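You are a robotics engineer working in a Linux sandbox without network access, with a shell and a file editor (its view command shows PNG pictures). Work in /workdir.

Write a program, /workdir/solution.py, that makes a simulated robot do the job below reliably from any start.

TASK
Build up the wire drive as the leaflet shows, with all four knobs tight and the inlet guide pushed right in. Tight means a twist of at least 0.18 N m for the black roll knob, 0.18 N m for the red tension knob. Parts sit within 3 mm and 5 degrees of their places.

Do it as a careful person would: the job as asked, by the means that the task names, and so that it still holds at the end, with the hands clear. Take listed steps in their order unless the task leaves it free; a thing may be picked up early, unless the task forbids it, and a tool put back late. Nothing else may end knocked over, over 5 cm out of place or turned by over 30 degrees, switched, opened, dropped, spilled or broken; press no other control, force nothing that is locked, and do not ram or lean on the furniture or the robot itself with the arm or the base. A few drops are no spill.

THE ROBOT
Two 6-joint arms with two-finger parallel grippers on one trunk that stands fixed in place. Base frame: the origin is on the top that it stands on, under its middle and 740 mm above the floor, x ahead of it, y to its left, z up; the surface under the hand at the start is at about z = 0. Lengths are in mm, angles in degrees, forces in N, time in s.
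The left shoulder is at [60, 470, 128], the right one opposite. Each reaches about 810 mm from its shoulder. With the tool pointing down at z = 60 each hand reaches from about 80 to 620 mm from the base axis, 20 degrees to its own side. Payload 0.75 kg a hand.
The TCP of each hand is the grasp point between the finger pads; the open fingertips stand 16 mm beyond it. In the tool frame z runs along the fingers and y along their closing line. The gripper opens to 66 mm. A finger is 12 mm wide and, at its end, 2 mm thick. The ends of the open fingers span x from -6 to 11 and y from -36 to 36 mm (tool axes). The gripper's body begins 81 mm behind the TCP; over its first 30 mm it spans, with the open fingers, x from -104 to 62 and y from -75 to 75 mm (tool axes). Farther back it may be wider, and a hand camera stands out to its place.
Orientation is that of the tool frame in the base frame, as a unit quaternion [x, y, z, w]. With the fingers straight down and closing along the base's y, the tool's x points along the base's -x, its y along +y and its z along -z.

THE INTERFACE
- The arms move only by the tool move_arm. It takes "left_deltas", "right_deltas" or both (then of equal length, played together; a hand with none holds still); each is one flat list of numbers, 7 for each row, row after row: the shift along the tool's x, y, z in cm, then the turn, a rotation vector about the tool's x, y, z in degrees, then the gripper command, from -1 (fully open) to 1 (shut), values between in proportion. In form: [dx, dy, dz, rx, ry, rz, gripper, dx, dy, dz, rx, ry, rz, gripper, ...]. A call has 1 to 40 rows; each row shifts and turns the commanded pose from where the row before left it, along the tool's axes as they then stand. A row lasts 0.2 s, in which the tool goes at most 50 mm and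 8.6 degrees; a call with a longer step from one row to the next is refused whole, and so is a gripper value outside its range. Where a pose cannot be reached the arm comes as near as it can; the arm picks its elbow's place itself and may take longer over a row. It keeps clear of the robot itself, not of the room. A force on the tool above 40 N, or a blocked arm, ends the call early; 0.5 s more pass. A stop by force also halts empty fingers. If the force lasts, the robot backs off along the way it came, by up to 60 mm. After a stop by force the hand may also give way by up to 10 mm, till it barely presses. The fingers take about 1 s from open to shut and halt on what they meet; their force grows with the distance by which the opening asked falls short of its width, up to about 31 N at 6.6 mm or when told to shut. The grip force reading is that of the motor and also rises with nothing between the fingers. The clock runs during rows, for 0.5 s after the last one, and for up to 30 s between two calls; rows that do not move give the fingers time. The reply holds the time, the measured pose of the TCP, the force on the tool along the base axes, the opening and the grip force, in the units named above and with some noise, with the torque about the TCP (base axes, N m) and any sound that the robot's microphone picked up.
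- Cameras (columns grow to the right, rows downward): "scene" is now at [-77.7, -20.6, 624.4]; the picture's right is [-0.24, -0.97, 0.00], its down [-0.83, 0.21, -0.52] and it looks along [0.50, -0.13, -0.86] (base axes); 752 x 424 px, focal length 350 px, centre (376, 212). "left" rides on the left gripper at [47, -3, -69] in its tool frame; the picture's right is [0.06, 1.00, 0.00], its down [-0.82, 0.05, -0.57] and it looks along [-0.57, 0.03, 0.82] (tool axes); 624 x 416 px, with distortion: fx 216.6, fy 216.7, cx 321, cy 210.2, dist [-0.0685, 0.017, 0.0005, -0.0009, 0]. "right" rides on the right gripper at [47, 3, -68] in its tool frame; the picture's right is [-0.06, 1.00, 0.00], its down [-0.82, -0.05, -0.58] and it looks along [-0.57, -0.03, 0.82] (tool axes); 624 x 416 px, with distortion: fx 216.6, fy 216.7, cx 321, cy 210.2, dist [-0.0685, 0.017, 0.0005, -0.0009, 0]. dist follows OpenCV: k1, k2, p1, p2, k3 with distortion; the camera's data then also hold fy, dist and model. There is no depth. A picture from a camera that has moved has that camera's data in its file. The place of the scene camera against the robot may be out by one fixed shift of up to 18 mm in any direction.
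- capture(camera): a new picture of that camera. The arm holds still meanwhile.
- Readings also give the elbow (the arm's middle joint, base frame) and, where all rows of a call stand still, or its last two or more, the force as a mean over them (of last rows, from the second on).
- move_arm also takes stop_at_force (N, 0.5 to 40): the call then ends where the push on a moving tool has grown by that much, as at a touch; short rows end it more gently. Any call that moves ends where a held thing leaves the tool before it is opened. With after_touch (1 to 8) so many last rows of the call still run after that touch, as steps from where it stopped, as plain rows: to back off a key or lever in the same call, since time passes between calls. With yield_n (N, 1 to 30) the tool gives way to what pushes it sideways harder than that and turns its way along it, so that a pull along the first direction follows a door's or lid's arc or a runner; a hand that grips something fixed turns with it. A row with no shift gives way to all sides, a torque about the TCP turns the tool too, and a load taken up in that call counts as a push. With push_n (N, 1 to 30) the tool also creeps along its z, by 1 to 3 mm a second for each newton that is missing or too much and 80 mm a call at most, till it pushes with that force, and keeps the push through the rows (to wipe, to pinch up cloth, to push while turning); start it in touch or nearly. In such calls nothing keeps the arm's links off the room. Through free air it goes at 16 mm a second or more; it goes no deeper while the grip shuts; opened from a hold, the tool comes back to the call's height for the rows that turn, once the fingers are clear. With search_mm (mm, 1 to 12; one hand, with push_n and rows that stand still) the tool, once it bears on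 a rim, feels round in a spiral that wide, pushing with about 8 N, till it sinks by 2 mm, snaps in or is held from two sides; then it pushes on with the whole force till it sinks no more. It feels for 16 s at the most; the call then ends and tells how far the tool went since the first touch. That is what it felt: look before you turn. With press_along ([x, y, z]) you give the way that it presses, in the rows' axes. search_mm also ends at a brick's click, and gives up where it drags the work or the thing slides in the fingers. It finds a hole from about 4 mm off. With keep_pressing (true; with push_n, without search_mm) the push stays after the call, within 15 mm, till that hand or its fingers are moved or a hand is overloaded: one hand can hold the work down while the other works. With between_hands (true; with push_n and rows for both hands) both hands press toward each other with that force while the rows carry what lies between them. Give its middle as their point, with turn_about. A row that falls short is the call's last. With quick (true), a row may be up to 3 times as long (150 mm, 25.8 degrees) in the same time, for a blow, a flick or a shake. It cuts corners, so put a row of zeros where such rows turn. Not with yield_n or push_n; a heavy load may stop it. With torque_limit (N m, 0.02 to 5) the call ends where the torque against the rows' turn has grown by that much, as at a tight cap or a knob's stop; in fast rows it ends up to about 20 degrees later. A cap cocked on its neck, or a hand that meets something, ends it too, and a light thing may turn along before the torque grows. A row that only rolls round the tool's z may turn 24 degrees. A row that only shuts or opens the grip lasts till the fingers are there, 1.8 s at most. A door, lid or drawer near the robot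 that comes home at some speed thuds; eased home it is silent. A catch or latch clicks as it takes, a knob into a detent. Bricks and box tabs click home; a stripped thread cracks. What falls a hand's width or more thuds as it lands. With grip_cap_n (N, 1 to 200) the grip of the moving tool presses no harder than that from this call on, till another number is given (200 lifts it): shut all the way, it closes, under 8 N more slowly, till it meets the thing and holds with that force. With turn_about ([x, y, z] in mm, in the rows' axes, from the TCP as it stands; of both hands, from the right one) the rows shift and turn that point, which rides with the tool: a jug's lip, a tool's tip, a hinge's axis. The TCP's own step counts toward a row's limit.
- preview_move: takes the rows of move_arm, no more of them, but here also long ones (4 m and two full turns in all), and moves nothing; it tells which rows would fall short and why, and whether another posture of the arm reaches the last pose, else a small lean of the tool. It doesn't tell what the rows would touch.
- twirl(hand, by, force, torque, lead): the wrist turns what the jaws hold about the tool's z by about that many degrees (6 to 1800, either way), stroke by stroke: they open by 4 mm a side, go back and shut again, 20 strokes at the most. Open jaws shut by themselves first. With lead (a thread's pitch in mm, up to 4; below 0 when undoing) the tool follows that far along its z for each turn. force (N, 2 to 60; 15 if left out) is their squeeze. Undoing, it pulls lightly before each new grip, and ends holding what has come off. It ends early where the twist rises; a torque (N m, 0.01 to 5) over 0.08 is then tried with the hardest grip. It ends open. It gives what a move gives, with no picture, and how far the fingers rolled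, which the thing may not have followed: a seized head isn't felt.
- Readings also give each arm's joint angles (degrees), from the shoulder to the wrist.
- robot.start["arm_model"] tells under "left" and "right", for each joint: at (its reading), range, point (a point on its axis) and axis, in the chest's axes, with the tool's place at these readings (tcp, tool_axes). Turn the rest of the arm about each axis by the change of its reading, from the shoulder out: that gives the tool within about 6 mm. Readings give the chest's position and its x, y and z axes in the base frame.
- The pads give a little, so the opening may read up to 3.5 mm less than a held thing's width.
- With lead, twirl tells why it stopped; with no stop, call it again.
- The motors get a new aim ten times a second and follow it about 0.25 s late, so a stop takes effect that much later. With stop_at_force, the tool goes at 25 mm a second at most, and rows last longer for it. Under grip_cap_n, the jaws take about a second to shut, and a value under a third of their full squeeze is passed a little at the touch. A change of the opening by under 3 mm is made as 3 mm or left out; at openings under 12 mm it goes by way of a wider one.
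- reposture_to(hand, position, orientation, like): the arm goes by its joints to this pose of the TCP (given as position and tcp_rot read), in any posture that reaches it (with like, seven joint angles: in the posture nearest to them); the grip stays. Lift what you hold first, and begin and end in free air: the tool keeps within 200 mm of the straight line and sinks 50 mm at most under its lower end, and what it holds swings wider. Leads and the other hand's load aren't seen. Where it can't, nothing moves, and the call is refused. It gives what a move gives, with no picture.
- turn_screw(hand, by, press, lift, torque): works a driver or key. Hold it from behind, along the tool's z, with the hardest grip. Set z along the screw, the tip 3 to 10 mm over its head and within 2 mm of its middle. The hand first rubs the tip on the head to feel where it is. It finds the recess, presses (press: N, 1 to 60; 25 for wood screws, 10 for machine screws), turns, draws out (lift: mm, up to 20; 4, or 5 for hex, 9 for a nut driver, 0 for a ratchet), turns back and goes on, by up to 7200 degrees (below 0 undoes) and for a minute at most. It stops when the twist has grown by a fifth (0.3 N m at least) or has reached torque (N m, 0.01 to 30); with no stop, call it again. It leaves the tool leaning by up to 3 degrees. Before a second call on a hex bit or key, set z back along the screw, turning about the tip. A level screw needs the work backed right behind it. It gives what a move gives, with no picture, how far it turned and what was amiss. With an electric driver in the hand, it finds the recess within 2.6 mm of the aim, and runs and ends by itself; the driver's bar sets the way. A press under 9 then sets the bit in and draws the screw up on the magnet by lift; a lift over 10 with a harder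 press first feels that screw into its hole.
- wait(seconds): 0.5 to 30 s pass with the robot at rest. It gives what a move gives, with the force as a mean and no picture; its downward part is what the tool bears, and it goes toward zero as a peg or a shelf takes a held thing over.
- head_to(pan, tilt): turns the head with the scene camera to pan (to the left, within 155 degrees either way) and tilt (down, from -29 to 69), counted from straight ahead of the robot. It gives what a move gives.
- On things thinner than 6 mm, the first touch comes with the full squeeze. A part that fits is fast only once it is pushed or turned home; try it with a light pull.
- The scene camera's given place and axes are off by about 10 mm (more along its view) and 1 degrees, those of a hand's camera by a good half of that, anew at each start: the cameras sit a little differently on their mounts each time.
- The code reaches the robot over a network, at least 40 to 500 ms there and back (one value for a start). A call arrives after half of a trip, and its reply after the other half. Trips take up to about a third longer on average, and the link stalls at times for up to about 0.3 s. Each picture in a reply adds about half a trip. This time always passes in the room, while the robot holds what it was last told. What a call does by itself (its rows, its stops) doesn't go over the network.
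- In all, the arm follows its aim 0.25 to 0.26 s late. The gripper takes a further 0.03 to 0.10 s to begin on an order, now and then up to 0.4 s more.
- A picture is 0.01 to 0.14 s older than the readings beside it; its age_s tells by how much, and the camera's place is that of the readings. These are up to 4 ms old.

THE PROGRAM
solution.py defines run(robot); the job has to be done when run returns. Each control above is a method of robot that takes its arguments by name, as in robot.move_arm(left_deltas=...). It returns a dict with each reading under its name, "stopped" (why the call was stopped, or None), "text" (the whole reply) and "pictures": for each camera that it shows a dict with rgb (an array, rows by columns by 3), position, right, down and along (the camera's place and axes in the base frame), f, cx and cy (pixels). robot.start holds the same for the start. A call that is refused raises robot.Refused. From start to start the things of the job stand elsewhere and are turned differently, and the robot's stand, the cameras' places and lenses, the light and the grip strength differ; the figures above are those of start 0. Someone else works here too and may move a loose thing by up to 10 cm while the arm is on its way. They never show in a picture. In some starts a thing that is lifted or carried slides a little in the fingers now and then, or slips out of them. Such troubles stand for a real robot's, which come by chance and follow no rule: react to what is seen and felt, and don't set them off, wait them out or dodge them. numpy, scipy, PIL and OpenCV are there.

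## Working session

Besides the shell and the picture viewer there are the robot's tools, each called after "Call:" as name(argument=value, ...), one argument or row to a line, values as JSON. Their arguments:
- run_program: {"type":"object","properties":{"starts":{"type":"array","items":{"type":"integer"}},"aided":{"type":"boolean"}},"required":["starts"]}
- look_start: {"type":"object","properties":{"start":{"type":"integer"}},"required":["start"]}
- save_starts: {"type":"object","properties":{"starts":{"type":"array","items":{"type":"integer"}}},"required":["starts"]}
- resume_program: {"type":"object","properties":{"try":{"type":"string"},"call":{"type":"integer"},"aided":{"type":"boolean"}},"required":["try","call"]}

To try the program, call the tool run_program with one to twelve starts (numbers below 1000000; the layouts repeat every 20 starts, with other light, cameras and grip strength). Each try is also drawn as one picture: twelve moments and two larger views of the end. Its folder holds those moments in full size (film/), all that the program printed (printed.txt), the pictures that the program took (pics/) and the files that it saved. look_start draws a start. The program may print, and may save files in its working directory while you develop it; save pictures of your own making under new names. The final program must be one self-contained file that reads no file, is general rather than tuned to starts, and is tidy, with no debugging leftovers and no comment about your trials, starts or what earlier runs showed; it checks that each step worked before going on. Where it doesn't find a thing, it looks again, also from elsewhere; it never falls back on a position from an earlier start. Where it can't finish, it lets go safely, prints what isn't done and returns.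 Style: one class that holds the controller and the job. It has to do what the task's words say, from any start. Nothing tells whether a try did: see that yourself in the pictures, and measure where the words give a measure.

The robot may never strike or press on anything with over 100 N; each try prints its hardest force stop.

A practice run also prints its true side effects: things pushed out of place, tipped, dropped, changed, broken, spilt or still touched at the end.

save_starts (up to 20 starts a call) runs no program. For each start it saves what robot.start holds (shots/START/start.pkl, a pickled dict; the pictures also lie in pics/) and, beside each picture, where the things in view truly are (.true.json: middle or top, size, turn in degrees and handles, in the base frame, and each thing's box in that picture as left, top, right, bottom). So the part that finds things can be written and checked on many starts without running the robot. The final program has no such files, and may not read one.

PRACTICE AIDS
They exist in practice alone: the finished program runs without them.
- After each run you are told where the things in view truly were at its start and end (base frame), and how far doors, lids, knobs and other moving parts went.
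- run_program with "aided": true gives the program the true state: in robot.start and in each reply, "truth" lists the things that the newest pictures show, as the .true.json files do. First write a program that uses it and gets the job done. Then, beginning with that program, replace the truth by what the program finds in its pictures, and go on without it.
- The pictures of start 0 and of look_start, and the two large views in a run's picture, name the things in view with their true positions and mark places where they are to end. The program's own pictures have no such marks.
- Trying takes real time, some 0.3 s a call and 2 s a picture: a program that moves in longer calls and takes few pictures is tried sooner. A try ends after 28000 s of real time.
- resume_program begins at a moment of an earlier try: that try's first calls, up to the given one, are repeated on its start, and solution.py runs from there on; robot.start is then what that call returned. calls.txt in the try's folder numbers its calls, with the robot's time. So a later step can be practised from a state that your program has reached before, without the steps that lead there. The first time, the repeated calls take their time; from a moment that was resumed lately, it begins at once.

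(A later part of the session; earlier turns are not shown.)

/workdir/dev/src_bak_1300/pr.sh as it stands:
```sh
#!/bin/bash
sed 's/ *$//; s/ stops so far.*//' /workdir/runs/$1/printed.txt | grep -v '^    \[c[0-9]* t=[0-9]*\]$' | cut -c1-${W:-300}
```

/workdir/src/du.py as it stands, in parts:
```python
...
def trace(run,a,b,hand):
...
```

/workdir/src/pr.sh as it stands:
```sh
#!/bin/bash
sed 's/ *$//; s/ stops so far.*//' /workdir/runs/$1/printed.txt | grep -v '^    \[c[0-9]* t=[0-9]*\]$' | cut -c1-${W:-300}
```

```bash
cd /workdir/src; python - <<'E' | cut -c1-210
import sys; sys.argv=['x']
from du import *
trace('020_start105',344,372,'right'); print(); trace('020_start105',392,432,'right')
E
W=190 ./pr.sh 020_start105 | grep -a -A16 "c349\|c394" | grep -a "twist\|stroke" | tr -s ' ' | tr '\n' ';'
```

```text
344 rows 2 sum [-1.55  0.69  8.33  0.48 -0.91  0.72] {} -> [-21.87  41.21  95.1 ] tilt 0.3 roll -160 w 39.8 F [2.4, 4.3, 2.6] 
345 rows 2 sum [  1.04   1.   -26.01  -0.     2.18  -0.49] {} -> [-19.46  40.31 107.16] tilt 0.6 roll -160 w 39.8 F [-0.8, -2.5, -3.3] 
346 rows 3 sum [-3.44 -0.25 29.74 -0.85 -2.5  -0.17] {} -> [-20.05  39.43  93.49] tilt 0.4 roll -160 w 39.8 F [-4.1, -7.8, 0.6] 
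347 rows 2 sum [ -0.07  -3.82 -27.58   1.28   2.12   0.31] {} -> [-21.24  39.56 103.35] tilt 0.1 roll -160 w 39.8 F [-0.1, -1.3, -3.1] 
348 rows 3 sum [0. 0. 0. 0. 0. 0.] {} -> [-21.24  39.46 103.81] tilt 0.3 roll -160 w 28.3 F [4.6, 7.7, 1.1] 
349 rows 25 sum [  0.     0.     0.     0.     0.   324.69] {'torque_limit': 0.12} -> [-21.34  39.76 103.55] tilt 0.2 roll 64 w 28.0 F [6.5, 11.1, 7.2] row 19 (right hand): the torque grew by the amount asked; 
350 rows 4 sum [0. 0. 0. 0. 0. 4.] {} -> [-21.33  39.66 103.54] tilt 0.3 roll 66 w 28.0 F [-0.8, -1.7, 0.6] 
351 rows 5 sum [0. 0. 0. 0. 0. 4.] {} -> [-21.32  39.66 103.56] tilt 0.3 roll 69 w 28.0 F [-0.4, -1.4, 0.5] 
352 rows 5 sum [0. 0. 0. 0. 0. 4.] {} -> [-21.34  39.76 103.53] tilt 0.3 roll 73 w 28.0 F [-0.5, -1.4, 0.2] 
353 rows 5 sum [0. 0. 0. 0. 0. 4.] {} -> [-21.53  39.76 103.55] tilt 0.3 roll 77 w 28.0 F [-1.0, -2.1, -0.5] 
354 rows 5 sum [0. 0. 0. 0. 0. 4.] {} -> [-21.65  40.27 103.45] tilt 0.1 roll 81 w 28.0 F [-5.3, -12.1, -0.2] 
355 rows 5 sum [0. 0. 0. 0. 0. 4.] {} -> [-21.94  40.36 103.45] tilt 0.2 roll 85 w 28.3 F [-4.3, -9.7, -1.3] 
356 rows 5 sum [0. 0. 0. 0. 0. 4.] {} -> [-22.54  40.76 103.66] tilt 0.2 roll 89 w 28.3 F [-3.5, -6.3, -0.6] 
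357 rows 5 sum [0. 0. 0. 0. 0. 4.] {} -> [-23.56  41.65 103.62] tilt 0.4 roll 94 w 28.3 F [-6.3, -8.7, -0.7] 
358 rows 5 sum [0. 0. 0. 0. 0. 4.] {} -> [-24.26  42.44 103.5 ] tilt 0.5 roll 98 w 27.7 F [2.4, 6.6, 1.0] 
359 rows 5 sum [0. 0. 0. 0. 0. 4.] {} -> [-24.58  43.25 103.5 ] tilt 0.6 roll 102 w 27.4 F [1.6, 4.7, -0.2] 
360 rows 5 sum [0. 0. 0. 0. 0. 4.] {} -> [-25.28  44.05 103.61] tilt 0.7 roll 105 w 27.4 F [3.7, 10.0, 0.8] 
361 rows 5 sum [0. 0. 0. 0. 0. 4.] {} -> [-25.69  44.54 103.79] tilt 0.8 roll 109 w 27.4 F [-3.6, -4.3, -1.4] 
362 rows 5 sum [0. 0. 0. 0. 0. 4.] {} -> [-34.1   54.21 104.25] tilt 2.4 roll 113 w 0.0 F [-2.2, -3.4, -1.3] row 4 (right hand): the held thing left the tool; the comma
363 rows 5 sum [0. 0. 0. 0. 0. 4.] {} -> [-32.9   53.44 108.37] tilt 2.4 roll 117 w 0.0 F [-5.0, -11.9, -3.1] 
364 rows 2 sum [0. 0. 0. 0. 0. 0.] {} -> [-32.71  53.54 108.15] tilt 2.3 roll 117 w 40.0 F [0.2, -0.6, 0.9] 
365 rows 14 sum [   0.      0.      0.      0.      0.   -277.38] {} -> [-56.14  33.2  103.13] tilt 5.8 roll -13 w 39.2 F [1.7, 5.5, 2.9] row 8 (right hand): the force on the tool passed its limit 
   pic 72
367 rows 40 sum [ -0.59 -17.08  16.35   1.61   0.01 -49.37] {} -> [-53.88  23.22 103.99] tilt 7.8 roll -39 w 38.1 F [1.8, 4.1, 6.7] row 27 (right hand): the force on the tool passed its limit
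368 rows 1 sum [0 0 0 0 0 0] {'hand': 'right', 'position': [286.2044380698394, 24.2425018436535, 117.65185789590225], 'orientation': [0.7837935783246884, -0.6180545420270712, -0.02277609371626132, 0.05619127344
369 rows 11 sum [  5.35   6.25 -27.95  -0.38   0.65  -0.21] {} -> [-56.04  19.58 136.55] tilt 7.9 roll -39 w 39.8 F [-4.7, -10.9, -3.5] 
371 rows 36 sum [  22.15  -24.28   -1.76    6.89    1.26 -119.4 ] {} -> [-21.21  38.99 120.91] tilt 1.0 roll -160 w 39.8 F [2.1, 5.1, -1.1] 
372 rows 1 sum [0. 0. 0. 0. 0. 0.] {} -> [-21.21  38.03 127.5 ] tilt 0.6 roll -160 w 54.9 F [-2.5, -4.8, -2.5] 
   pic 73

392 rows 2 sum [  1.11  -1.58 -20.03   0.85   2.45   0.37] {} -> [-20.12  41.35  99.26] tilt 0.4 roll -160 w 40.3 F [0.6, 1.1, -2.4] 
393 rows 3 sum [0. 0. 0. 0. 0. 0.] {} -> [-19.42  40.97 102.08] tilt 0.5 roll -160 w 28.3 F [5.1, 9.1, -0.7] 
394 rows 25 sum [  0.    0.    0.    0.    0.  324.7] {'torque_limit': 0.12} -> [-18.23  41.29 102.16] tilt 0.8 roll -153 w 28.3 F [-1.8, -3.6, -0.1] row 3 (right hand): the torque grew by the amount asked; th
395 rows 5 sum [0. 0. 0. 0. 0. 4.] {} -> [-18.33  41.18 102.17] tilt 0.8 roll -153 w 28.0 F [0.9, 0.6, 0.6] 
396 rows 5 sum [0. 0. 0. 0. 0. 4.] {} -> [-19.03  41.09 102.5 ] tilt 0.5 roll -149 w 28.0 F [2.9, 4.8, 2.6] 
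397 rows 5 sum [0. 0. 0. 0. 0. 4.] {} -> [-18.54  41.29 102.48] tilt 0.5 roll -145 w 28.0 F [5.0, 9.4, 6.6] 
398 rows 5 sum [0. 0. 0. 0. 0. 4.] {} -> [-17.83  41.4  102.4 ] tilt 0.9 roll -141 w 28.3 F [4.9, 9.8, 3.6] 
399 rows 5 sum [0. 0. 0. 0. 0. 4.] {} -> [-16.34  40.91 102.4 ] tilt 1.0 roll -136 w 27.7 F [7.0, 12.3, 7.1] 
400 rows 5 sum [0. 0. 0. 0. 0. 4.] {} -> [-15.45  40.92 102.58] tilt 1.0 roll -133 w 27.2 F [-1.6, -4.9, 0.3] 
401 rows 5 sum [0. 0. 0. 0. 0. 4.] {} -> [-14.65  40.82 102.58] tilt 1.1 roll -129 w 26.9 F [3.5, 5.6, 0.7] 
402 rows 5 sum [0. 0. 0. 0. 0. 4.] {} -> [-13.25  40.04 102.7 ] tilt 1.0 roll -124 w 26.3 F [-1.2, -6.0, -0.2] 
403 rows 5 sum [0. 0. 0. 0. 0. 4.] {} -> [ -7.19  39.69 102.48] tilt 1.8 roll -121 w 19.0 F [2.9, 0.8, -1.8] 
404 rows 5 sum [0. 0. 0. 0. 0. 4.] {} -> [ -2.67  36.22 103.2 ] tilt 1.5 roll -116 w 0.0 F [-0.5, -0.8, -0.4] row 5 (right hand): the held thing left the tool; the comma
405 rows 5 sum [0. 0. 0. 0. 0. 4.] {} -> [ -2.28  36.44 106.52] tilt 1.8 roll -112 w 0.0 F [2.0, 2.7, 1.4] 
406 rows 5 sum [0. 0. 0. 0. 0. 4.] {} -> [ -2.38  36.33 106.39] tilt 1.7 roll -108 w 0.0 F [-3.7, -4.9, -0.9] 
407 rows 5 sum [0. 0. 0. 0. 0. 4.] {} -> [ -2.67  36.02 103.32] tilt 1.5 roll -104 w 0.0 F [3.0, 5.5, 1.7] 
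408 rows 5 sum [0. 0. 0. 0. 0. 4.] {} -> [ -2.76  35.31 104.31] tilt 1.4 roll -100 w 0.0 F [-6.2, -8.6, -3.1] 
409 rows 2 sum [0. 0. 0. 0. 0. 0.] {} -> [ -2.08  36.62 101.5 ] tilt 1.6 roll -100 w 40.0 F [6.3, 11.4, 5.2] 
410 rows 4 sum [  0.     0.     0.     0.     0.   -60.55] {} -> [ -4.11  39.41 100.8 ] tilt 2.1 roll -158 w 41.2 F [-2.9, -1.8, -9.4] 
   pic 76
412 rows 4 sum [-14.05 -10.84   1.39  -0.38  -2.63  -3.21] {} -> [-10.66  39.02 102.28] tilt 1.2 roll -159 w 41.4 F [6.8, 15.9, -11.1] 
413 rows 3 sum [-8.15 -5.99 20.47 -0.81 -2.91 -1.83] {} -> [-24.38  34.87 100.18] tilt 1.5 roll -163 w 40.0 F [2.6, 5.5, 13.2] 
414 rows 4 sum [10.38 -0.63 -4.24  1.11  2.57  3.54] {} -> [-20.3   39.03 100.33] tilt 0.4 roll -160 w 40.3 F [-5.2, -11.7, 6.8] 
415 rows 2 sum [ -1.31  -1.47 -13.63   0.71   1.22  -0.8 ] {} -> [-23.92  41.47  99.37] tilt 0.5 roll -160 w 40.0 F [4.0, 7.5, 1.8] 
416 rows 2 sum [ 1.25  5.5  12.96 -1.42 -1.23  0.95] {} -> [-22.68  39.16  90.74] tilt 1.0 roll -160 w 40.0 F [-5.5, -10.9, -1.7] 
417 rows 3 sum [  1.46  -2.26 -27.31   1.49   2.37  -0.03] {} -> [-21.71  40.83 103.84] tilt 0.4 roll -160 w 40.0 F [6.6, 14.8, 1.5] 
418 rows 2 sum [-2.63  5.21 25.32 -1.5  -2.58  0.33] {} -> [-22.17  38.88  96.11] tilt 0.6 roll -160 w 40.0 F [1.6, 2.5, 2.3] 
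419 rows 3 sum [0. 0. 0. 0. 0. 0.] {} -> [-22.18  38.98  95.71] tilt 0.6 roll -160 w 28.6 F [1.0, 2.2, 6.8] 
420 rows 25 sum [  0.     0.     0.     0.     0.   324.79] {'torque_limit': 0.12} -> [-22.88  38.98  95.42] tilt 0.9 roll -149 w 28.3 F [-2.0, -3.4, -2.2] row 3 (right hand): the torque grew by the amount aske
421 rows 5 sum [0. 0. 0. 0. 0. 4.] {} -> [-22.97  38.88  95.43] tilt 0.8 roll -149 w 28.3 F [-3.3, -7.5, -6.6] 
422 rows 5 sum [0. 0. 0. 0. 0. 4.] {} -> [-23.37  38.88  95.53] tilt 0.9 roll -146 w 28.3 F [-3.8, -8.1, -3.9] 
423 rows 1 sum [0 0 0 0 0 0] {'hand': 'right', 'position': [317.23016160557415, 39.770592190959356, 110.39875383173359], 'orientation': [0.9682150828041384, 0.2484304053908343, -0.012977404005340792, -0.0259513
424 rows 3 sum [0. 0. 0. 0. 0. 0.] {} -> [-23.18  39.07  95.42] tilt 0.8 roll -146 w 38.4 F [0.0, 1.4, -1.3] 
425 rows 11 sum [ -4.61   1.48 -28.06  -0.48  -0.6   -0.4 ] {} -> [-25.38  34.35 127.67] tilt 1.2 roll -146 w 38.4 F [-5.0, -10.6, -2.2] 
428 rows 1 sum [0. 0. 0. 0. 0. 0.] {} -> [-25.29  34.45 127.67] tilt 1.2 roll -146 w 54.3 F [-1.2, -4.0, -0.8] 
430 rows 29 sum [ 91.65 137.96  51.45   2.16   2.73  88.27] {} -> [  40.85 -140.23   66.62] tilt 0.5 roll -78 w 54.3 F [2.3, 1.6, 1.0] 
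   pic 77
 #71 stroke roll 64 [6.5, 11.1, 7.2] 28.0 27.9; #71 twist 0.18 roll 66; #71 twist 0.24 roll 69; #71 twist 0.25 roll 73; #71 twist 0.31 roll 77; #71 twist 0.32 roll 81; #71 twist 0.36 roll 85; #71 twist 0.28 roll 89; #71 twist 0.19 roll 94; #71 twist 0.11 roll 98; #71 twist 0.19 roll 102; #71 twist 0.24 roll 105; #71 twist 0.28 roll 109; #71 twist 0.00 roll 113; #71 twist -0.03 roll 117; #75 stroke roll -153 [-1.8, -3.6, -0.1] 28.3 28.2; #75 twist 0.25 roll -153; #75 twist 0.28 roll -149; #75 twist 0.27 roll -145; #75 twist 0.33 roll -141; #75 twist 0.05 roll -136; #75 twist 0.14 roll -133; #75 twist 0.23 roll -129; #75 twist 0.11 roll -124; #75 twist 0.16 roll -121; #75 twist -0.03 roll -116; #75 twist 0.04 roll -112; #75 twist 0.02 roll -108; #75 twist 0.06 roll -104; #75 twist -0.01 roll -100;
```

```bash
cd /workdir/src; ls; wc -l a_geo.py b_models.py c_vision.py d_ctrl.py e_job.py dev.py; cat mk.sh; cat e6.py; cat dev.py
```

```text
a_geo.py
b_models.py
c_vision.py
col.py
core.py
d_ctrl.py
dev.py
du.py
e2.py
e3.py
e4.py
e5.py
e6.py
e_job.py
ed.py
er.py
lay.py
mk.sh
pm.py
pr.sh
res.py
rx.py
sh.py
t.py
t10.py
t11.py
t12.py
t13.py
t2.py
t3.py
t4.py
t5.py
t6.py
t7.py
t8.py
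t9.py
x1.txt
  260 a_geo.py
  149 b_models.py
  260 c_vision.py
  366 d_ctrl.py
  598 e_job.py
   59 dev.py
 1692 total
#!/bin/bash
cd /workdir/src
cat a_geo.py b_models.py c_vision.py d_ctrl.py e_job.py > core.py
( cat core.py dev.py $1 ) > ../solution.py
python -m py_compile ../solution.py
def experiment(b): b.build()


import pickle, time, base64, zlib
np.set_printoptions(precision=2, suppress=True, linewidth=200, legacy='1.25')
class Spy:
    def __init__(s, r, log): s.r, s.log, s.start, s.Refused, s.truth, s.n, s.last = r, log, r.start, r.Refused, None, 0, 0
    def __getattr__(s, name):
        def call(**kw):
            s.n += 1; s.made = getattr(s, 'made', 0) if 'made' in s.__dict__ else 0; s.made += 1
            if s.made > 1250: raise KeyError('budget')
            rep = getattr(s.r, name)(**kw)
            if name == 'preview_move':
                s.log.append(dict(kind=name, args=kw, n=s.n, text=rep if isinstance(rep, str) else rep.get('text')))
                return rep
            if rep.get('truth'): s.truth = rep['truth']
            if name != 'capture':
                s.last = s.n
                s.log.append(dict(kind=name, args=kw, n=s.n, r={k: v for k, v in rep.items() if k != 'pictures'}))
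                odd = [k + ': ' + str(v) for k, v in rep.items() if 'joints allow' not in k and not k.startswith(('left_', 'right_', 'chest', 'head', 'time_s', 'text', 'pictures', 'truth', 'stops so far')) and v is not None]
                odd = [o.replace('; the commanded pose is now the measured one', '').replace('stopped: stopped in ', '').replace('it sank and bears again, or is held from two sides', 'SANK').replace(' tool went since the first touch', '') for o in odd if not o.startswith('stopped in row')]
                if odd: print('    [c%d t=%.0f]' % (s.n, rep['time_s']), *odd)
            return rep
        return call
SKIP = ('robot', 'now', 'log')
class Dev(WireDriveBuilder):
    tag = None
    def __init__(s, robot):
        s.log = []; super().__init__(Spy(robot, s.log))
    def look(s, camera):
        v = super().look(camera)
        s.npic = getattr(s, 'npic', -1) + 1
        e = {k: x for k, x in v.items() if k not in ('edges', 'free', 'like', 'clear', 'rgb')}
        e['png'] = cv2.imencode('.webp', v['rgb'], [cv2.IMWRITE_WEBP_QUALITY, 97])[1].tobytes()
        s.log.append(dict(kind='pic', h=camera, tag=s.tag, no=s.npic, view=e, state=s.state.copy(), truth=s.robot.truth, wood=s.wood[camera], held=pickle.loads(pickle.dumps(s.held)),
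                          r={k: x for k, x in s.now.items() if k not in ('pictures', 'text', 'arm_model')}, tool=s.tool(camera) if camera in SIDE else None, mount=s.mount(camera) if camera in SIDE else None))
        s.lastpic = len(s.log) - 1
        return v
    def see_fingers(s, hand):
        r = super().see_fingers(hand); r < 0.8 and print('fingers', hand, '%.2f' % r, s.arm_errors(hand)[6:]); return r
    def see_drive(s, hand, view, screens):
        pose = super().see_drive(hand, view, screens); s.log[s.lastpic].update(drive=pose, cam=view['pose']); return pose
    def note(s, *w): print('  #%d' % getattr(s, 'npic', -1), *w)
    def snap(s, label):
        s.log.append(dict(kind='snap', label=label, call=s.robot.last, r={k: x for k, x in s.now.items() if k not in ('pictures', 'text', 'arm_model')}, data=zlib.compress(pickle.dumps({k: v for k, v in s.__dict__.items() if k not in SKIP}))))
    def restore(s, text, call):
        s.__dict__.update(pickle.loads(zlib.decompress(base64.b64decode(text)))); s.robot.n = s.robot.last = call; s.steps = STEPS[12 - len(s.steps):]
    def install(s, step):
        s.snap(12 - len(s.steps)); return super().install(step)
    def save(s):
        pickle.dump(s.log, open('log.pkl', 'wb')); print('END' + ' ' * 3000)
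    def things(s, name):
        t = s.robot.truth; t = t['things'] if isinstance(t, dict) else t
        return [x for x in t if name in x['name']]
def run(robot):
    b = Dev(robot)
    try: experiment(b)
    except Exception:
        import traceback; print(traceback.format_exc())
    b.save()
```

```bash
cd /workdir/src; cat a_geo.py b_models.py
```

```text
"""Builds up the wire drive in the order of its leaflet.

Lengths are in mm and angles in degrees. A pose is a 4 x 4 matrix.
"""
import cv2
import numpy as np
from scipy.spatial.transform import Rotation

# ---------------------------------------------------------------- poses


def twist(d):
    """The pose of a shift (first three numbers) and a rotation vector (last three)."""
    pose = np.eye(4)
    pose[:3, :3] = cv2.Rodrigues(np.radians(np.asarray(d[3:], float)))[0]
    pose[:3, 3] = d[:3]
    return pose


def untwist(pose):
    return np.r_[pose[:3, 3], Rotation.from_matrix(pose[:3, :3]).as_rotvec(degrees=True)]


def shift(x=0.0, y=0.0, z=0.0):
    pose = np.eye(4)
    pose[:3, 3] = x, y, z
    return pose


def turn(axis, angle):
    i, j = {'x': (1, 2), 'y': (2, 0), 'z': (0, 1)}[axis]
    pose = np.eye(4)
    pose[i, i] = pose[j, j] = np.cos(np.radians(angle))
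    pose[j, i] = np.sin(np.radians(angle))
    pose[i, j] = -pose[j, i]
    return pose


def inv(pose):
    return np.linalg.inv(pose)


def apply(pose, points):
    return np.asarray(points, float) @ pose[:3, :3].T + pose[:3, 3]


def unit(v):
    return v / (np.linalg.norm(v, axis=-1, keepdims=True) + 1e-12)


def wrap(angle, period=360):
    return (angle + period / 2) % period - period / 2


def yaw_of(pose):
    return np.degrees(np.arctan2(pose[1, 0] - pose[0, 1], pose[0, 0] + pose[1, 1]))


def tilt_of(pose):
    return np.degrees(np.arccos(np.clip(pose[2, 2], -1, 1)))


def spread(*deviations):
    return np.diag(np.square(np.array(deviations, float)))


def spread_at(covariance, pose):
    """The same doubt, told in a frame that has that pose in the first."""
    slopes = np.transpose([untwist(inv(pose) @ twist(d) @ pose) / 0.01 for d in np.eye(6) * 0.01])
    return slopes @ covariance @ slopes.T


def levelled(pose):
    return shift(*pose[:3, 3]) @ turn('z', yaw_of(pose))


def apart(a, b):
    return np.linalg.norm(a[:3, 3] - b[:3, 3])


# ---------------------------------------------------------------- the arms

SIDE = {'left': -1, 'right': 1}
UPPER_ARM, FOREARM, HAND_LENGTH, ELBOW_BEND = 305.9, 300.0, 199.7, 11.31
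JOINT_LOW = np.array([-175, -104, 2, -175, -105, -175.0])
JOINT_HIGH = np.array([79, 70, 152, 175, 126, 175.0])  # Beyond these the arm meets its own base.
DOWN = turn('y', 180)
OTHER = {'left': 'right', 'right': 'left'}
CAMERA_MOUNT = {'left': twist([47.3, -2.9, -67.8, -28.075, -26.413, 83.595]),
                'right': twist([46.95, 2.5, -68.2, -26.872, -28.505, 90.184])}


def shoulder(hand):
    return np.array([60, -470 * SIDE[hand], 128.0])


def forward(hand, q):
    """The tool's pose at the joint angles q."""
    s = SIDE[hand]
    return (shift(*shoulder(hand)) @ turn('z', s * q[0]) @ turn('y', q[1] + ELBOW_BEND)
            @ shift(z=UPPER_ARM) @ turn('y', q[2] - 90 - ELBOW_BEND) @ shift(FOREARM)
            @ turn('x', s * q[3]) @ turn('y', q[4]) @ turn('x', s * q[5])
            @ shift(HAND_LENGTH) @ turn('y', 90))


def joints(hand, pose):
    """The joint angles, elbow up, for a pose of the tool; None if it is too far away."""
    s = SIDE[hand]
    wrist = pose[:3, 3] - pose[:3, 2] * HAND_LENGTH - shoulder(hand)
    d = np.linalg.norm(wrist)
    if not 60 < d < UPPER_ARM + FOREARM - 0.2:
        return None
    waist = np.degrees(np.arctan2(wrist[1], wrist[0]))
    lift = np.degrees(np.arccos((UPPER_ARM ** 2 + d * d - FOREARM ** 2) / (2 * UPPER_ARM * d)))
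    inner = np.degrees(np.arccos((UPPER_ARM ** 2 + FOREARM ** 2 - d * d) / (2 * UPPER_ARM * FOREARM)))
    q1 = 90 - np.degrees(np.arcsin(wrist[2] / d)) - lift - ELBOW_BEND
    q2 = 180 - inner + ELBOW_BEND
    m = (turn('z', waist) @ turn('y', q1 + q2 - 90)).T @ pose @ turn('y', -90)
    q3, q4, q5 = np.degrees([np.arctan2(m[1, 0], -m[2, 0]), np.arccos(np.clip(m[0, 0], -1, 1)),
                             np.arctan2(m[0, 1], m[0, 2])])
    return np.array([s * waist, q1, q2, s * q3, q4, s * q5])


def motor_aim(hand, q, lag):
    """The commanded pose at which the joints rest at q; lag (-1 to 1) is their place within friction."""
    reach = np.hypot(*(forward(hand, q)[:2, 3] - shoulder(hand)[:2]))
    friction = np.array([0.1, 0.15 + 0.0013 * reach, 0.38, 0.2, 0.25, 0.18])
    sag = np.array([0, friction[1] + 0.2, 0.45, 0, 0, 0])
    return forward(hand, q - sag - lag * friction)


# ---------------------------------------------------------------- shapes
#
# A shape is a list of convex solids. Each solid carries marks: points on its edges, by which it is
# found in a picture. A mark is a row of: point (3), direction (3), the normals of the two faces
# that meet there (3 + 3), the edge's rounding, and its weight as an outline and as a crease.


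def marks_along(a, b, n1, n2, rounding=0.0, weights=(1, 0.5), step=2.5, trim=1.5):
    a, b = np.array(a, float), np.array(b, float)
    length = np.linalg.norm(b - a) - 2 * trim
    count = max(1, int(length / step))
    points = a + np.outer(trim + length * (np.arange(count) + 0.5) / count, unit(b - a))
    return np.c_[points, np.tile(np.r_[unit(b - a), n1, n2, rounding, weights], (count, 1))]


def marks_around(radius, z, face, side, rounding=0.0, weights=(1, 0.5), centre=(0, 0)):
    """Marks on a circle where a face (+1 up, -1 down) meets a wall (side 1) or just ends (side 0)."""
    count = max(12, int(radius * 3.5))
    angle = np.arange(count) * 2 * np.pi / count
    out = np.c_[np.cos(angle), np.sin(angle), 0 * angle]
    up = np.tile([0, 0, face], (count, 1))
    points = out * (radius - rounding) + [*centre, z - face * rounding]
    return np.c_[points, np.cross([0, 0, 1], out), up, out if side else up,
                 np.tile([rounding, *weights], (count, 1))]


def prism(outline, z0, z1, colour, at=np.eye(4), rounding=0.0, weights=(1, 0.5), holes=(), step=2.5):
    """An upright prism on an anticlockwise outline, with holes (x, y, radius) in its top."""
    outline = np.array(outline, float)
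    along = unit(np.roll(outline, -1, 0) - outline)
    normals = np.c_[along[:, 1], -along[:, 0], 0 * along[:, 0]]
    before = np.roll(normals, 1, 0)
    corners = np.c_[outline, 0 * along[:, 0]]
    core = corners - rounding * (normals + before) / (1 + (normals * before).sum(1))[:, None]
    low, high = core + [0, 0, z0 + rounding], core + [0, 0, z1 - rounding]
    marks = [marks_around(r, z1, 1, 0, weights=(0, 1), centre=(x, y)) for x, y, r in holes]
    for i, normal in enumerate(normals):
        j = (i + 1) % len(normals)
        marks += [marks_along(low[i], high[i], before[i], normal, rounding, weights, step),
                  marks_along(high[i], high[j], [0, 0, 1], normal, rounding, weights, step),
                  marks_along(low[i], low[j], [0, 0, -1], normal, rounding, weights, step)]
    rim = np.linspace(corners, np.roll(corners, -1, 0), 4, endpoint=False).reshape(-1, 3)
    return dict(at=at, colour=colour, marks=np.vstack(marks), z=(z0, z1), corners=corners, rim=rim, holes=holes,
                normals=normals, offsets=(normals * corners).sum(1), slack=0.3 + 0.35 * rounding,
                size=np.hypot(np.hypot(*outline.T).max(), max(-z0, z1)))


def box(x, y, z, colour, **options):
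    return prism([(x[0], y[0]), (x[1], y[0]), (x[1], y[1]), (x[0], y[1])], *z, colour, **options)


def rod(radius, z0, z1, colour, at=np.eye(4), show='side top foot', rounding=0.0, holes=(), weight=1.0):
    """An upright cylinder; show names the edges that are sharp enough to be looked for."""
    marks = [np.zeros((0, 15))] + [marks_around(r, z1, 1, 0, weights=(0, 1)) for r in holes]
    if 'top' in show:
        marks.append(marks_around(radius, z1, 1, 1, rounding, (weight, weight / 2)))
    if 'foot' in show:
        marks.append(marks_around(radius, z0, -1, 1, rounding, (weight, 0)))
    rim = np.array([turn('z', angle)[:3, 0] * radius for angle in range(0, 360, 30)])
    return dict(at=at, colour=colour, marks=np.vstack(marks), z=(z0, z1), radius=radius, rim=rim,
                holes=[(0, 0, r) for r in holes], side=weight * ('side' in show), slack=0.3 + 0.35 * rounding,
                size=np.hypot(radius, max(-z0, z1)))


def placed(shape, pose):
    return [dict(solid, at=pose @ solid['at']) for solid in shape]


def hull(shape):
    """Points on the upper and lower rims of the shape's solids."""
    return np.vstack([apply(solid['at'], solid['rim'] + [0, 0, z]) for solid in shape for z in solid['z']])


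def solid_edges(solid, eye):
    """Points, directions, outward normals (zero on creases) and weights of the edges facing the eye."""
    eye = apply(inv(solid['at']), eye)
    m = solid['marks']
    a, b = (((eye - m[:, :3]) * m[:, i:i + 3]).sum(1, keepdims=True) for i in (6, 9))
    crease = (a > 0) & (b > 0)
    normals = unit(np.where(crease, m[:, 6:9] + m[:, 9:12], abs(b) * m[:, 6:9] + abs(a) * m[:, 9:12]))
    weights = np.where(crease, m[:, 14:], m[:, 13:14] * ((a > 0) | (b > 0)))
    rows = [np.c_[m[:, :3] + m[:, 12:13] * normals, m[:, 3:6], normals * ~crease, weights]]
    if solid.get('side') and np.hypot(*eye[:2]) > 1.2 * solid['radius']:
        z = np.arange(solid['z'][0] + 1.5, solid['z'][1] - 1, 2)
        for sign in (-1, 1):
            angle = np.arctan2(eye[1], eye[0]) + sign * np.arccos(solid['radius'] / np.hypot(*eye[:2]))
            out = np.array([np.cos(angle), np.sin(angle), 0])
            rows.append(np.c_[out * solid['radius'] + np.outer(z, [0, 0, 1]),
                              np.tile(np.r_[0, 0, 1, out, solid['side']], (len(z), 1))])
    rows = np.vstack(rows)
    rows = rows[rows[:, 9] > 0]
    axes = solid['at'][:3, :3].T
    return np.c_[apply(solid['at'], rows[:, :3]), rows[:, 3:6] @ axes, rows[:, 6:9] @ axes, rows[:, 9]]


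def ray_entry(solid, eye, points, grow=0.0):
    """Where the rays from the eye (0) to the points (1) enter the solid; inf where they miss it."""
    back = inv(solid['at'])
    eye = apply(back, eye)
    rays = apply(back, points) - eye + 1e-9
    ends = (np.array(solid['z']) + [-grow, grow] - eye[2]) / rays[:, 2:]
    enter, leave = ends.min(1), ends.max(1)
    if 'radius' in solid:
        a, b = (rays[:, :2] ** 2).sum(1), rays[:, :2] @ eye[:2]
        root = np.sqrt(np.maximum(b * b - a * (eye[:2] @ eye[:2] - (solid['radius'] + grow) ** 2), 0))
        enter, leave = np.maximum(enter, (-b - root) / a), np.minimum(leave, (-b + root) / a)
    else:
        rate = rays @ solid['normals'].T
        cuts = (solid['offsets'] + grow - solid['normals'] @ eye) / rate
        enter = np.maximum(enter, np.where(rate < 0, cuts, -np.inf).max(1))
        leave = np.minimum(leave, np.where(rate > 0, cuts, np.inf).min(1))
    return np.where((enter < leave) & (leave > 0), enter, np.inf)


def gap_to(shape, points):
    """The distance of each point from the shape, below zero inside it."""
    gaps = np.full(len(points), np.inf)
    for solid in shape:
        p = apply(inv(solid['at']), points)
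        if 'radius' in solid:
            across = np.hypot(p[:, 0], p[:, 1]) - solid['radius']
        else:
            across = (p @ solid['normals'].T - solid['offsets']).max(1)
        along = np.maximum(solid['z'][0] - p[:, 2], p[:, 2] - solid['z'][1])
        outside = np.hypot(np.maximum(across, 0), np.maximum(along, 0))
        gaps = np.minimum(gaps, outside + np.minimum(np.maximum(across, along), 0))
    return gaps


# ---------------------------------------------------------------- the drive and its parts
#
# The drive's frame lies on the table under the two dowels, x toward the motor and y along the wire.
# A part's frame lies in the plane on which it stands, turned as it is to sit on the drive.

ALONG_X, ALONG_Y = turn('y', 90), turn('x', -90)
PLATE = box((-65, 70), (-100, 100), (40, 50), 'grey', rounding=2.7, weights=(1, 0), step=3)
BLOCKS = [box((-13, 13), (-11, 11), (47, 81), 'grey', at=shift(0, y), rounding=0.8, step=3) for y in (87, -87)]
DRIVE = [PLATE, *BLOCKS,
         rod(5, 97, 98, 'grey', shift(z=69) @ ALONG_Y, show='', holes=[4.3]),
         rod(21, 50, 63, 'grey', shift(-35), show=''),
         rod(3.9, -125, -69, 'brass', shift(z=69) @ ALONG_Y, show='side'),
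         box((-60, 65), (-92, 92), (0, 41), 'blue', weights=(0, 0)),
         box((-12, 12), (-114, 114), (0, 7), 'black', weights=(0, 0)),
         rod(23, 60, 131, 'black', shift(0, -20, 24) @ ALONG_X, show='')]
for sign in (1, -1):
    DRIVE += [rod(8.9, 50, 52, 'grey', shift(-20.5, 40 * sign), show='top', weight=0.6),
              rod(4.9, 52, 74, 'grey', shift(-20.5, 40 * sign), show='side'),
              rod(4, 74, 84, 'grey', shift(-20.5, 40 * sign), show='side'),
              rod(2.4, 50, 60.5, 'grey', shift(0, 9 * sign), show='side foot'),
              rod(3.9, 50, 73.5, 'grey', shift(44, 17 * sign), show='side foot'),
              rod(3.9, 50, 81, 'grey', shift(44, 63 * sign), show='side foot')]
LEAFLET = [box((0, 4), (-215, 215), (0, 330), 'white', at=turn('y', 35))]

LYING = shift(z=8) @ turn('x', 90)
HEXAGON = [(9.15 * np.cos(a), 9.15 * np.sin(a)) for a in np.arange(6) * np.pi / 3]
SHAPES = {
    'centre guide': [box((-7.9, 7.9), (-16.9, 16.9), (0, 33.9), 'white', rounding=0.7, step=2)],
    'gear': [rod(21.1, 0, 10.9, 'steel', weight=0.3), rod(10.85, 10.9, 22, 'steel', holes=[5.1]),
             rod(9.87, 22, 23, 'steel', show='top', holes=[6.1])],
    'feed roll': [rod(19.9, 0, 13.7, 'blue', rounding=0.3, holes=[11.45])],
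    'black knob': [rod(14.4, 4.9, 16.9, 'black', weight=0.4), rod(13.7, 16.9, 17.9, 'black', show='top', weight=0.5),
                   rod(12.25, 17.9, 20, 'black', show='top'), rod(9, 0, 4.9, 'black', show='')],
    'pressure arm': [box((-11.9, 11.9), (-33.9, 33.9), (0, 22), 'light', rounding=0.4,
                         holes=[(0, 23, 4.2), (0, -23, 4.2)]),
                     rod(14.9, 12.5, 25.7, 'black', shift(-27.3), show='side top', rounding=0.5),
                     rod(5, 25.7, 27.5, 'light', shift(-27.3), show='top'),
                     box((-37.6, -11.9), (-11.8, 11.8), (0, 12.5), 'light', weights=(0.4, 0))],
    'red knob': [rod(13, 5.3, 23.85, 'red', weight=0.4), rod(12.55, 23.85, 26.05, 'red', show='top', weight=0.5),
                 rod(11.1, 26.05, 28, 'red', show='top'), rod(9, 0, 5.3, 'red', show='')],
    'inlet guide': [prism(HEXAGON, -18, 0, 'brass', LYING, rounding=0.1, step=1.5),
                    rod(3.8, 0, 23, 'brass', LYING, show='side'), rod(2.1, 23, 28.8, 'brass', LYING, show='top')],
}
PERIOD = dict.fromkeys(SHAPES, 0) | {'centre guide': 180, 'pressure arm': 360, 'inlet guide': 360}
ROLLED_INLET = placed(SHAPES['inlet guide'], LYING @ turn('z', 30) @ inv(LYING))
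# The share of a part's edges that a picture shows when nothing is amiss.
CLEARNESS = {'centre guide': 0.9, 'gear': 0.6, 'feed roll': 0.87, 'black knob': 0.62, 'pressure arm': 0.85,
             'red knob': 0.75, 'inlet guide': 0.8}

# The fingers' edges in the tool frame, for the finger on the +y side of a shut gripper.
FINGER_EDGES = [((5, 0, 16.56), (0, 0, 16.44), (0, -1, 1)),
                ((-3.81, 0.57, 10), (-18.32, 4.62, -30), (-1, -1, 0)),
                ((9.34, 3.84, 12), (14.1, 14.43, -12), (1, 0.3, 0))]
FINGER_OUTLINE = [(8.4, 0, 16.6), (8.4, 1.9, 16.6), (14.1, 14.4, -12), (14.1, 40, -12), (14.1, 90, -12),
                  (-30, 70, -60), (-31, 8.1, -65), (-18.3, 4.6, -30), (-1.5, 0, 16.5)]


# Sections of a finger: z, from x, to x, thickness.
FINGER_SECTIONS = [(-70, -25, 25, 27), (-45, -28, 28, 27), (-25, -16.5, 18, 20), (-12, -12, 14, 14.4),
                   (0, -7.4, 11.7, 9.1), (8, -4.6, 10, 5.6), (16.5, -1.5, 8.4, 2)]
FINGERTIPS = shift(3.4, 0, 16.5)
# Ways in which a part may have slid between the fingers.
SLIDES = [shift(x, 0, z) @ FINGERTIPS @ turn('y', pitch) @ inv(FINGERTIPS)
          for x in (0, -4, 4) for z in (0, -4, 4) for pitch in (0, -7, 7, -14, 14)]


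def hand_points(opening):
    """Points on the hand's surface in the tool frame, and the room that each should be given."""
    sections = np.array(FINGER_SECTIONS)
    points = []
    for z in (16.5, 12, 8, 4, 0, -6, -12, -18, -25, -35, -45, -58, -70):
        x0, x1, thick = (np.interp(z, sections[:, 0], column) for column in sections.T[1:])
        points += [(x, side * (opening / 2 + y), z) for x in np.linspace(x0, x1, 3)
                   for y in (0.1 * (16.5 - z), thick) for side in (1, -1)]
    points += [(x, y, -81) for x in (-35, 0, 35) for y in range(-75, 76, 25)]
    points += [(x, y, z) for x in (-104, -70) for y in (-30, 0, 30) for z in (-81, -125)]
    points += [(x, y, z) for x, z in ((42, -58), (68, -60), (68, -85)) for y in (-15, 15)]
    points = np.array(points, float)
    return points, np.interp(points[:, 2], (-80, 16.5), (8, 0))


def grip_at(x, y, z, heading, pitch, tips=FINGERTIPS):
    """A part's pose in the tool frame, held with the fingertips at that point of it."""
    lifted = shift(x, y, z + 5 * abs(np.sin(np.radians(pitch))))
    return inv(lifted @ turn('z', heading) @ turn('y', pitch) @ DOWN @ inv(tips))


def grips(x, y, z, headings, width, cost=0.0, fits=True, skews=(0,)):
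    return [dict(pose=grip_at(x, y, z, heading, pitch), width=width, cost=cost + (pitch / 20) ** 2,
                 fits=fits and -30 < pitch < 20, skews=skews)
            for heading in headings for pitch in (0, -12, -24, -33, -41, 15, 28, 40)]


def knob_grips(z, width):
    """A knob is screwed on only when it is held on the axis of the wrist."""
    on_axis = dict(pose=grip_at(0, 0, z, 0, 0, shift(z=16.5)), width=width, cost=0, fits=True, skews=(0,))
    return [on_axis] + grips(0, 0, z - 1, [0], width, fits=False)


def clear_of_hand(kind, grip):
    return gap_to(placed(SHAPES[kind], grip['pose']), hand_points(grip['width'] + 13)[0]).min() > 1.5


# The ways to hold each part: its pose in the tool frame, its width there, a cost, whether it can be fitted so,
# and the angles by which the hand may come askew, because the fingers turn a flat-sided part as they shut.
SKEWS = (0, -15, 15)
GRIPS = {'centre guide': grips(0, 0, 17, [90], 15.8, skews=SKEWS) + grips(0, 0, 17, [0], 33.8, 0.5, skews=SKEWS),
         'gear': grips(0, 0, 12.5, [0], 21.6),
         'feed roll': grips(0, 0, 2.5, [0], 39.8),
         'black knob': knob_grips(8, 28.8),
         'pressure arm': (grips(0, 28, 5, [90, 270], 23.8, skews=SKEWS) + grips(0, -28, 5, [90, 270], 23.8, skews=SKEWS)
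                          + grips(-27.3, 0, 14, [0, 180], 29.8, 2, fits=False)),
         'red knob': knob_grips(9, 26),
         'inlet guide': (grips(0, 11.5, 2.5, [90, 270], 18.3, skews=SKEWS)
                         + grips(0, -5.4, 2.5, [0, 180], 46.8, 3, fits=False))}
GRIPS = {kind: [grip for grip in ways if clear_of_hand(kind, grip)] for kind, ways in GRIPS.items()}

# The leaflet's steps: the part, its seat on the drive, the way out of the seat, and how far out the part comes free.
UP, LEFT = np.array([0, 0, 1.0]), np.array([0, 1.0, 0])
LIFT = 35 * UP
STEPS = [dict(kind=kind, seat=seat, out=out, depth=depth) for kind, seat, out, depth in [
    ('centre guide', shift(z=50), UP, 10.5),
    *[('gear', shift(-20.5, y, 52), UP, 32) for y in (40, -40)],
    *[('feed roll', shift(-20.5, y, 63), UP, 12) for y in (40, -40)],
    *[('black knob', shift(-20.5, y, 75), UP, 9) for y in (40, -40)],
    *[('pressure arm', shift(44, y, 50), UP, 31) for y in (40, -40)],
    *[('red knob', shift(44, y, 72), UP, 9) for y in (63, -63)],
    ('inlet guide', shift(0, 98, 61), LEFT, 29)]]


def shape_of(part):
    return placed(SHAPES[part['kind']], part['pose'])


def middle_of(part):
    return hull(shape_of(part)).mean(0, keepdims=True)


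def in_workspace(part):
    """Whether a part lies within the arms' reach, and not where the robot's own feet stand."""
    place = middle_of(part)[0, :2]
    return np.hypot(*place) > 60 and 115 < min(np.hypot(*(place - shoulder(hand)[:2])) for hand in SIDE) < 700


def overlap(a, b):
    """Whether two sightings of parts claim the same piece of the table."""
    return min(gap_to(shape_of(a), middle_of(b))[0], gap_to(shape_of(b), middle_of(a))[0]) < 4
```

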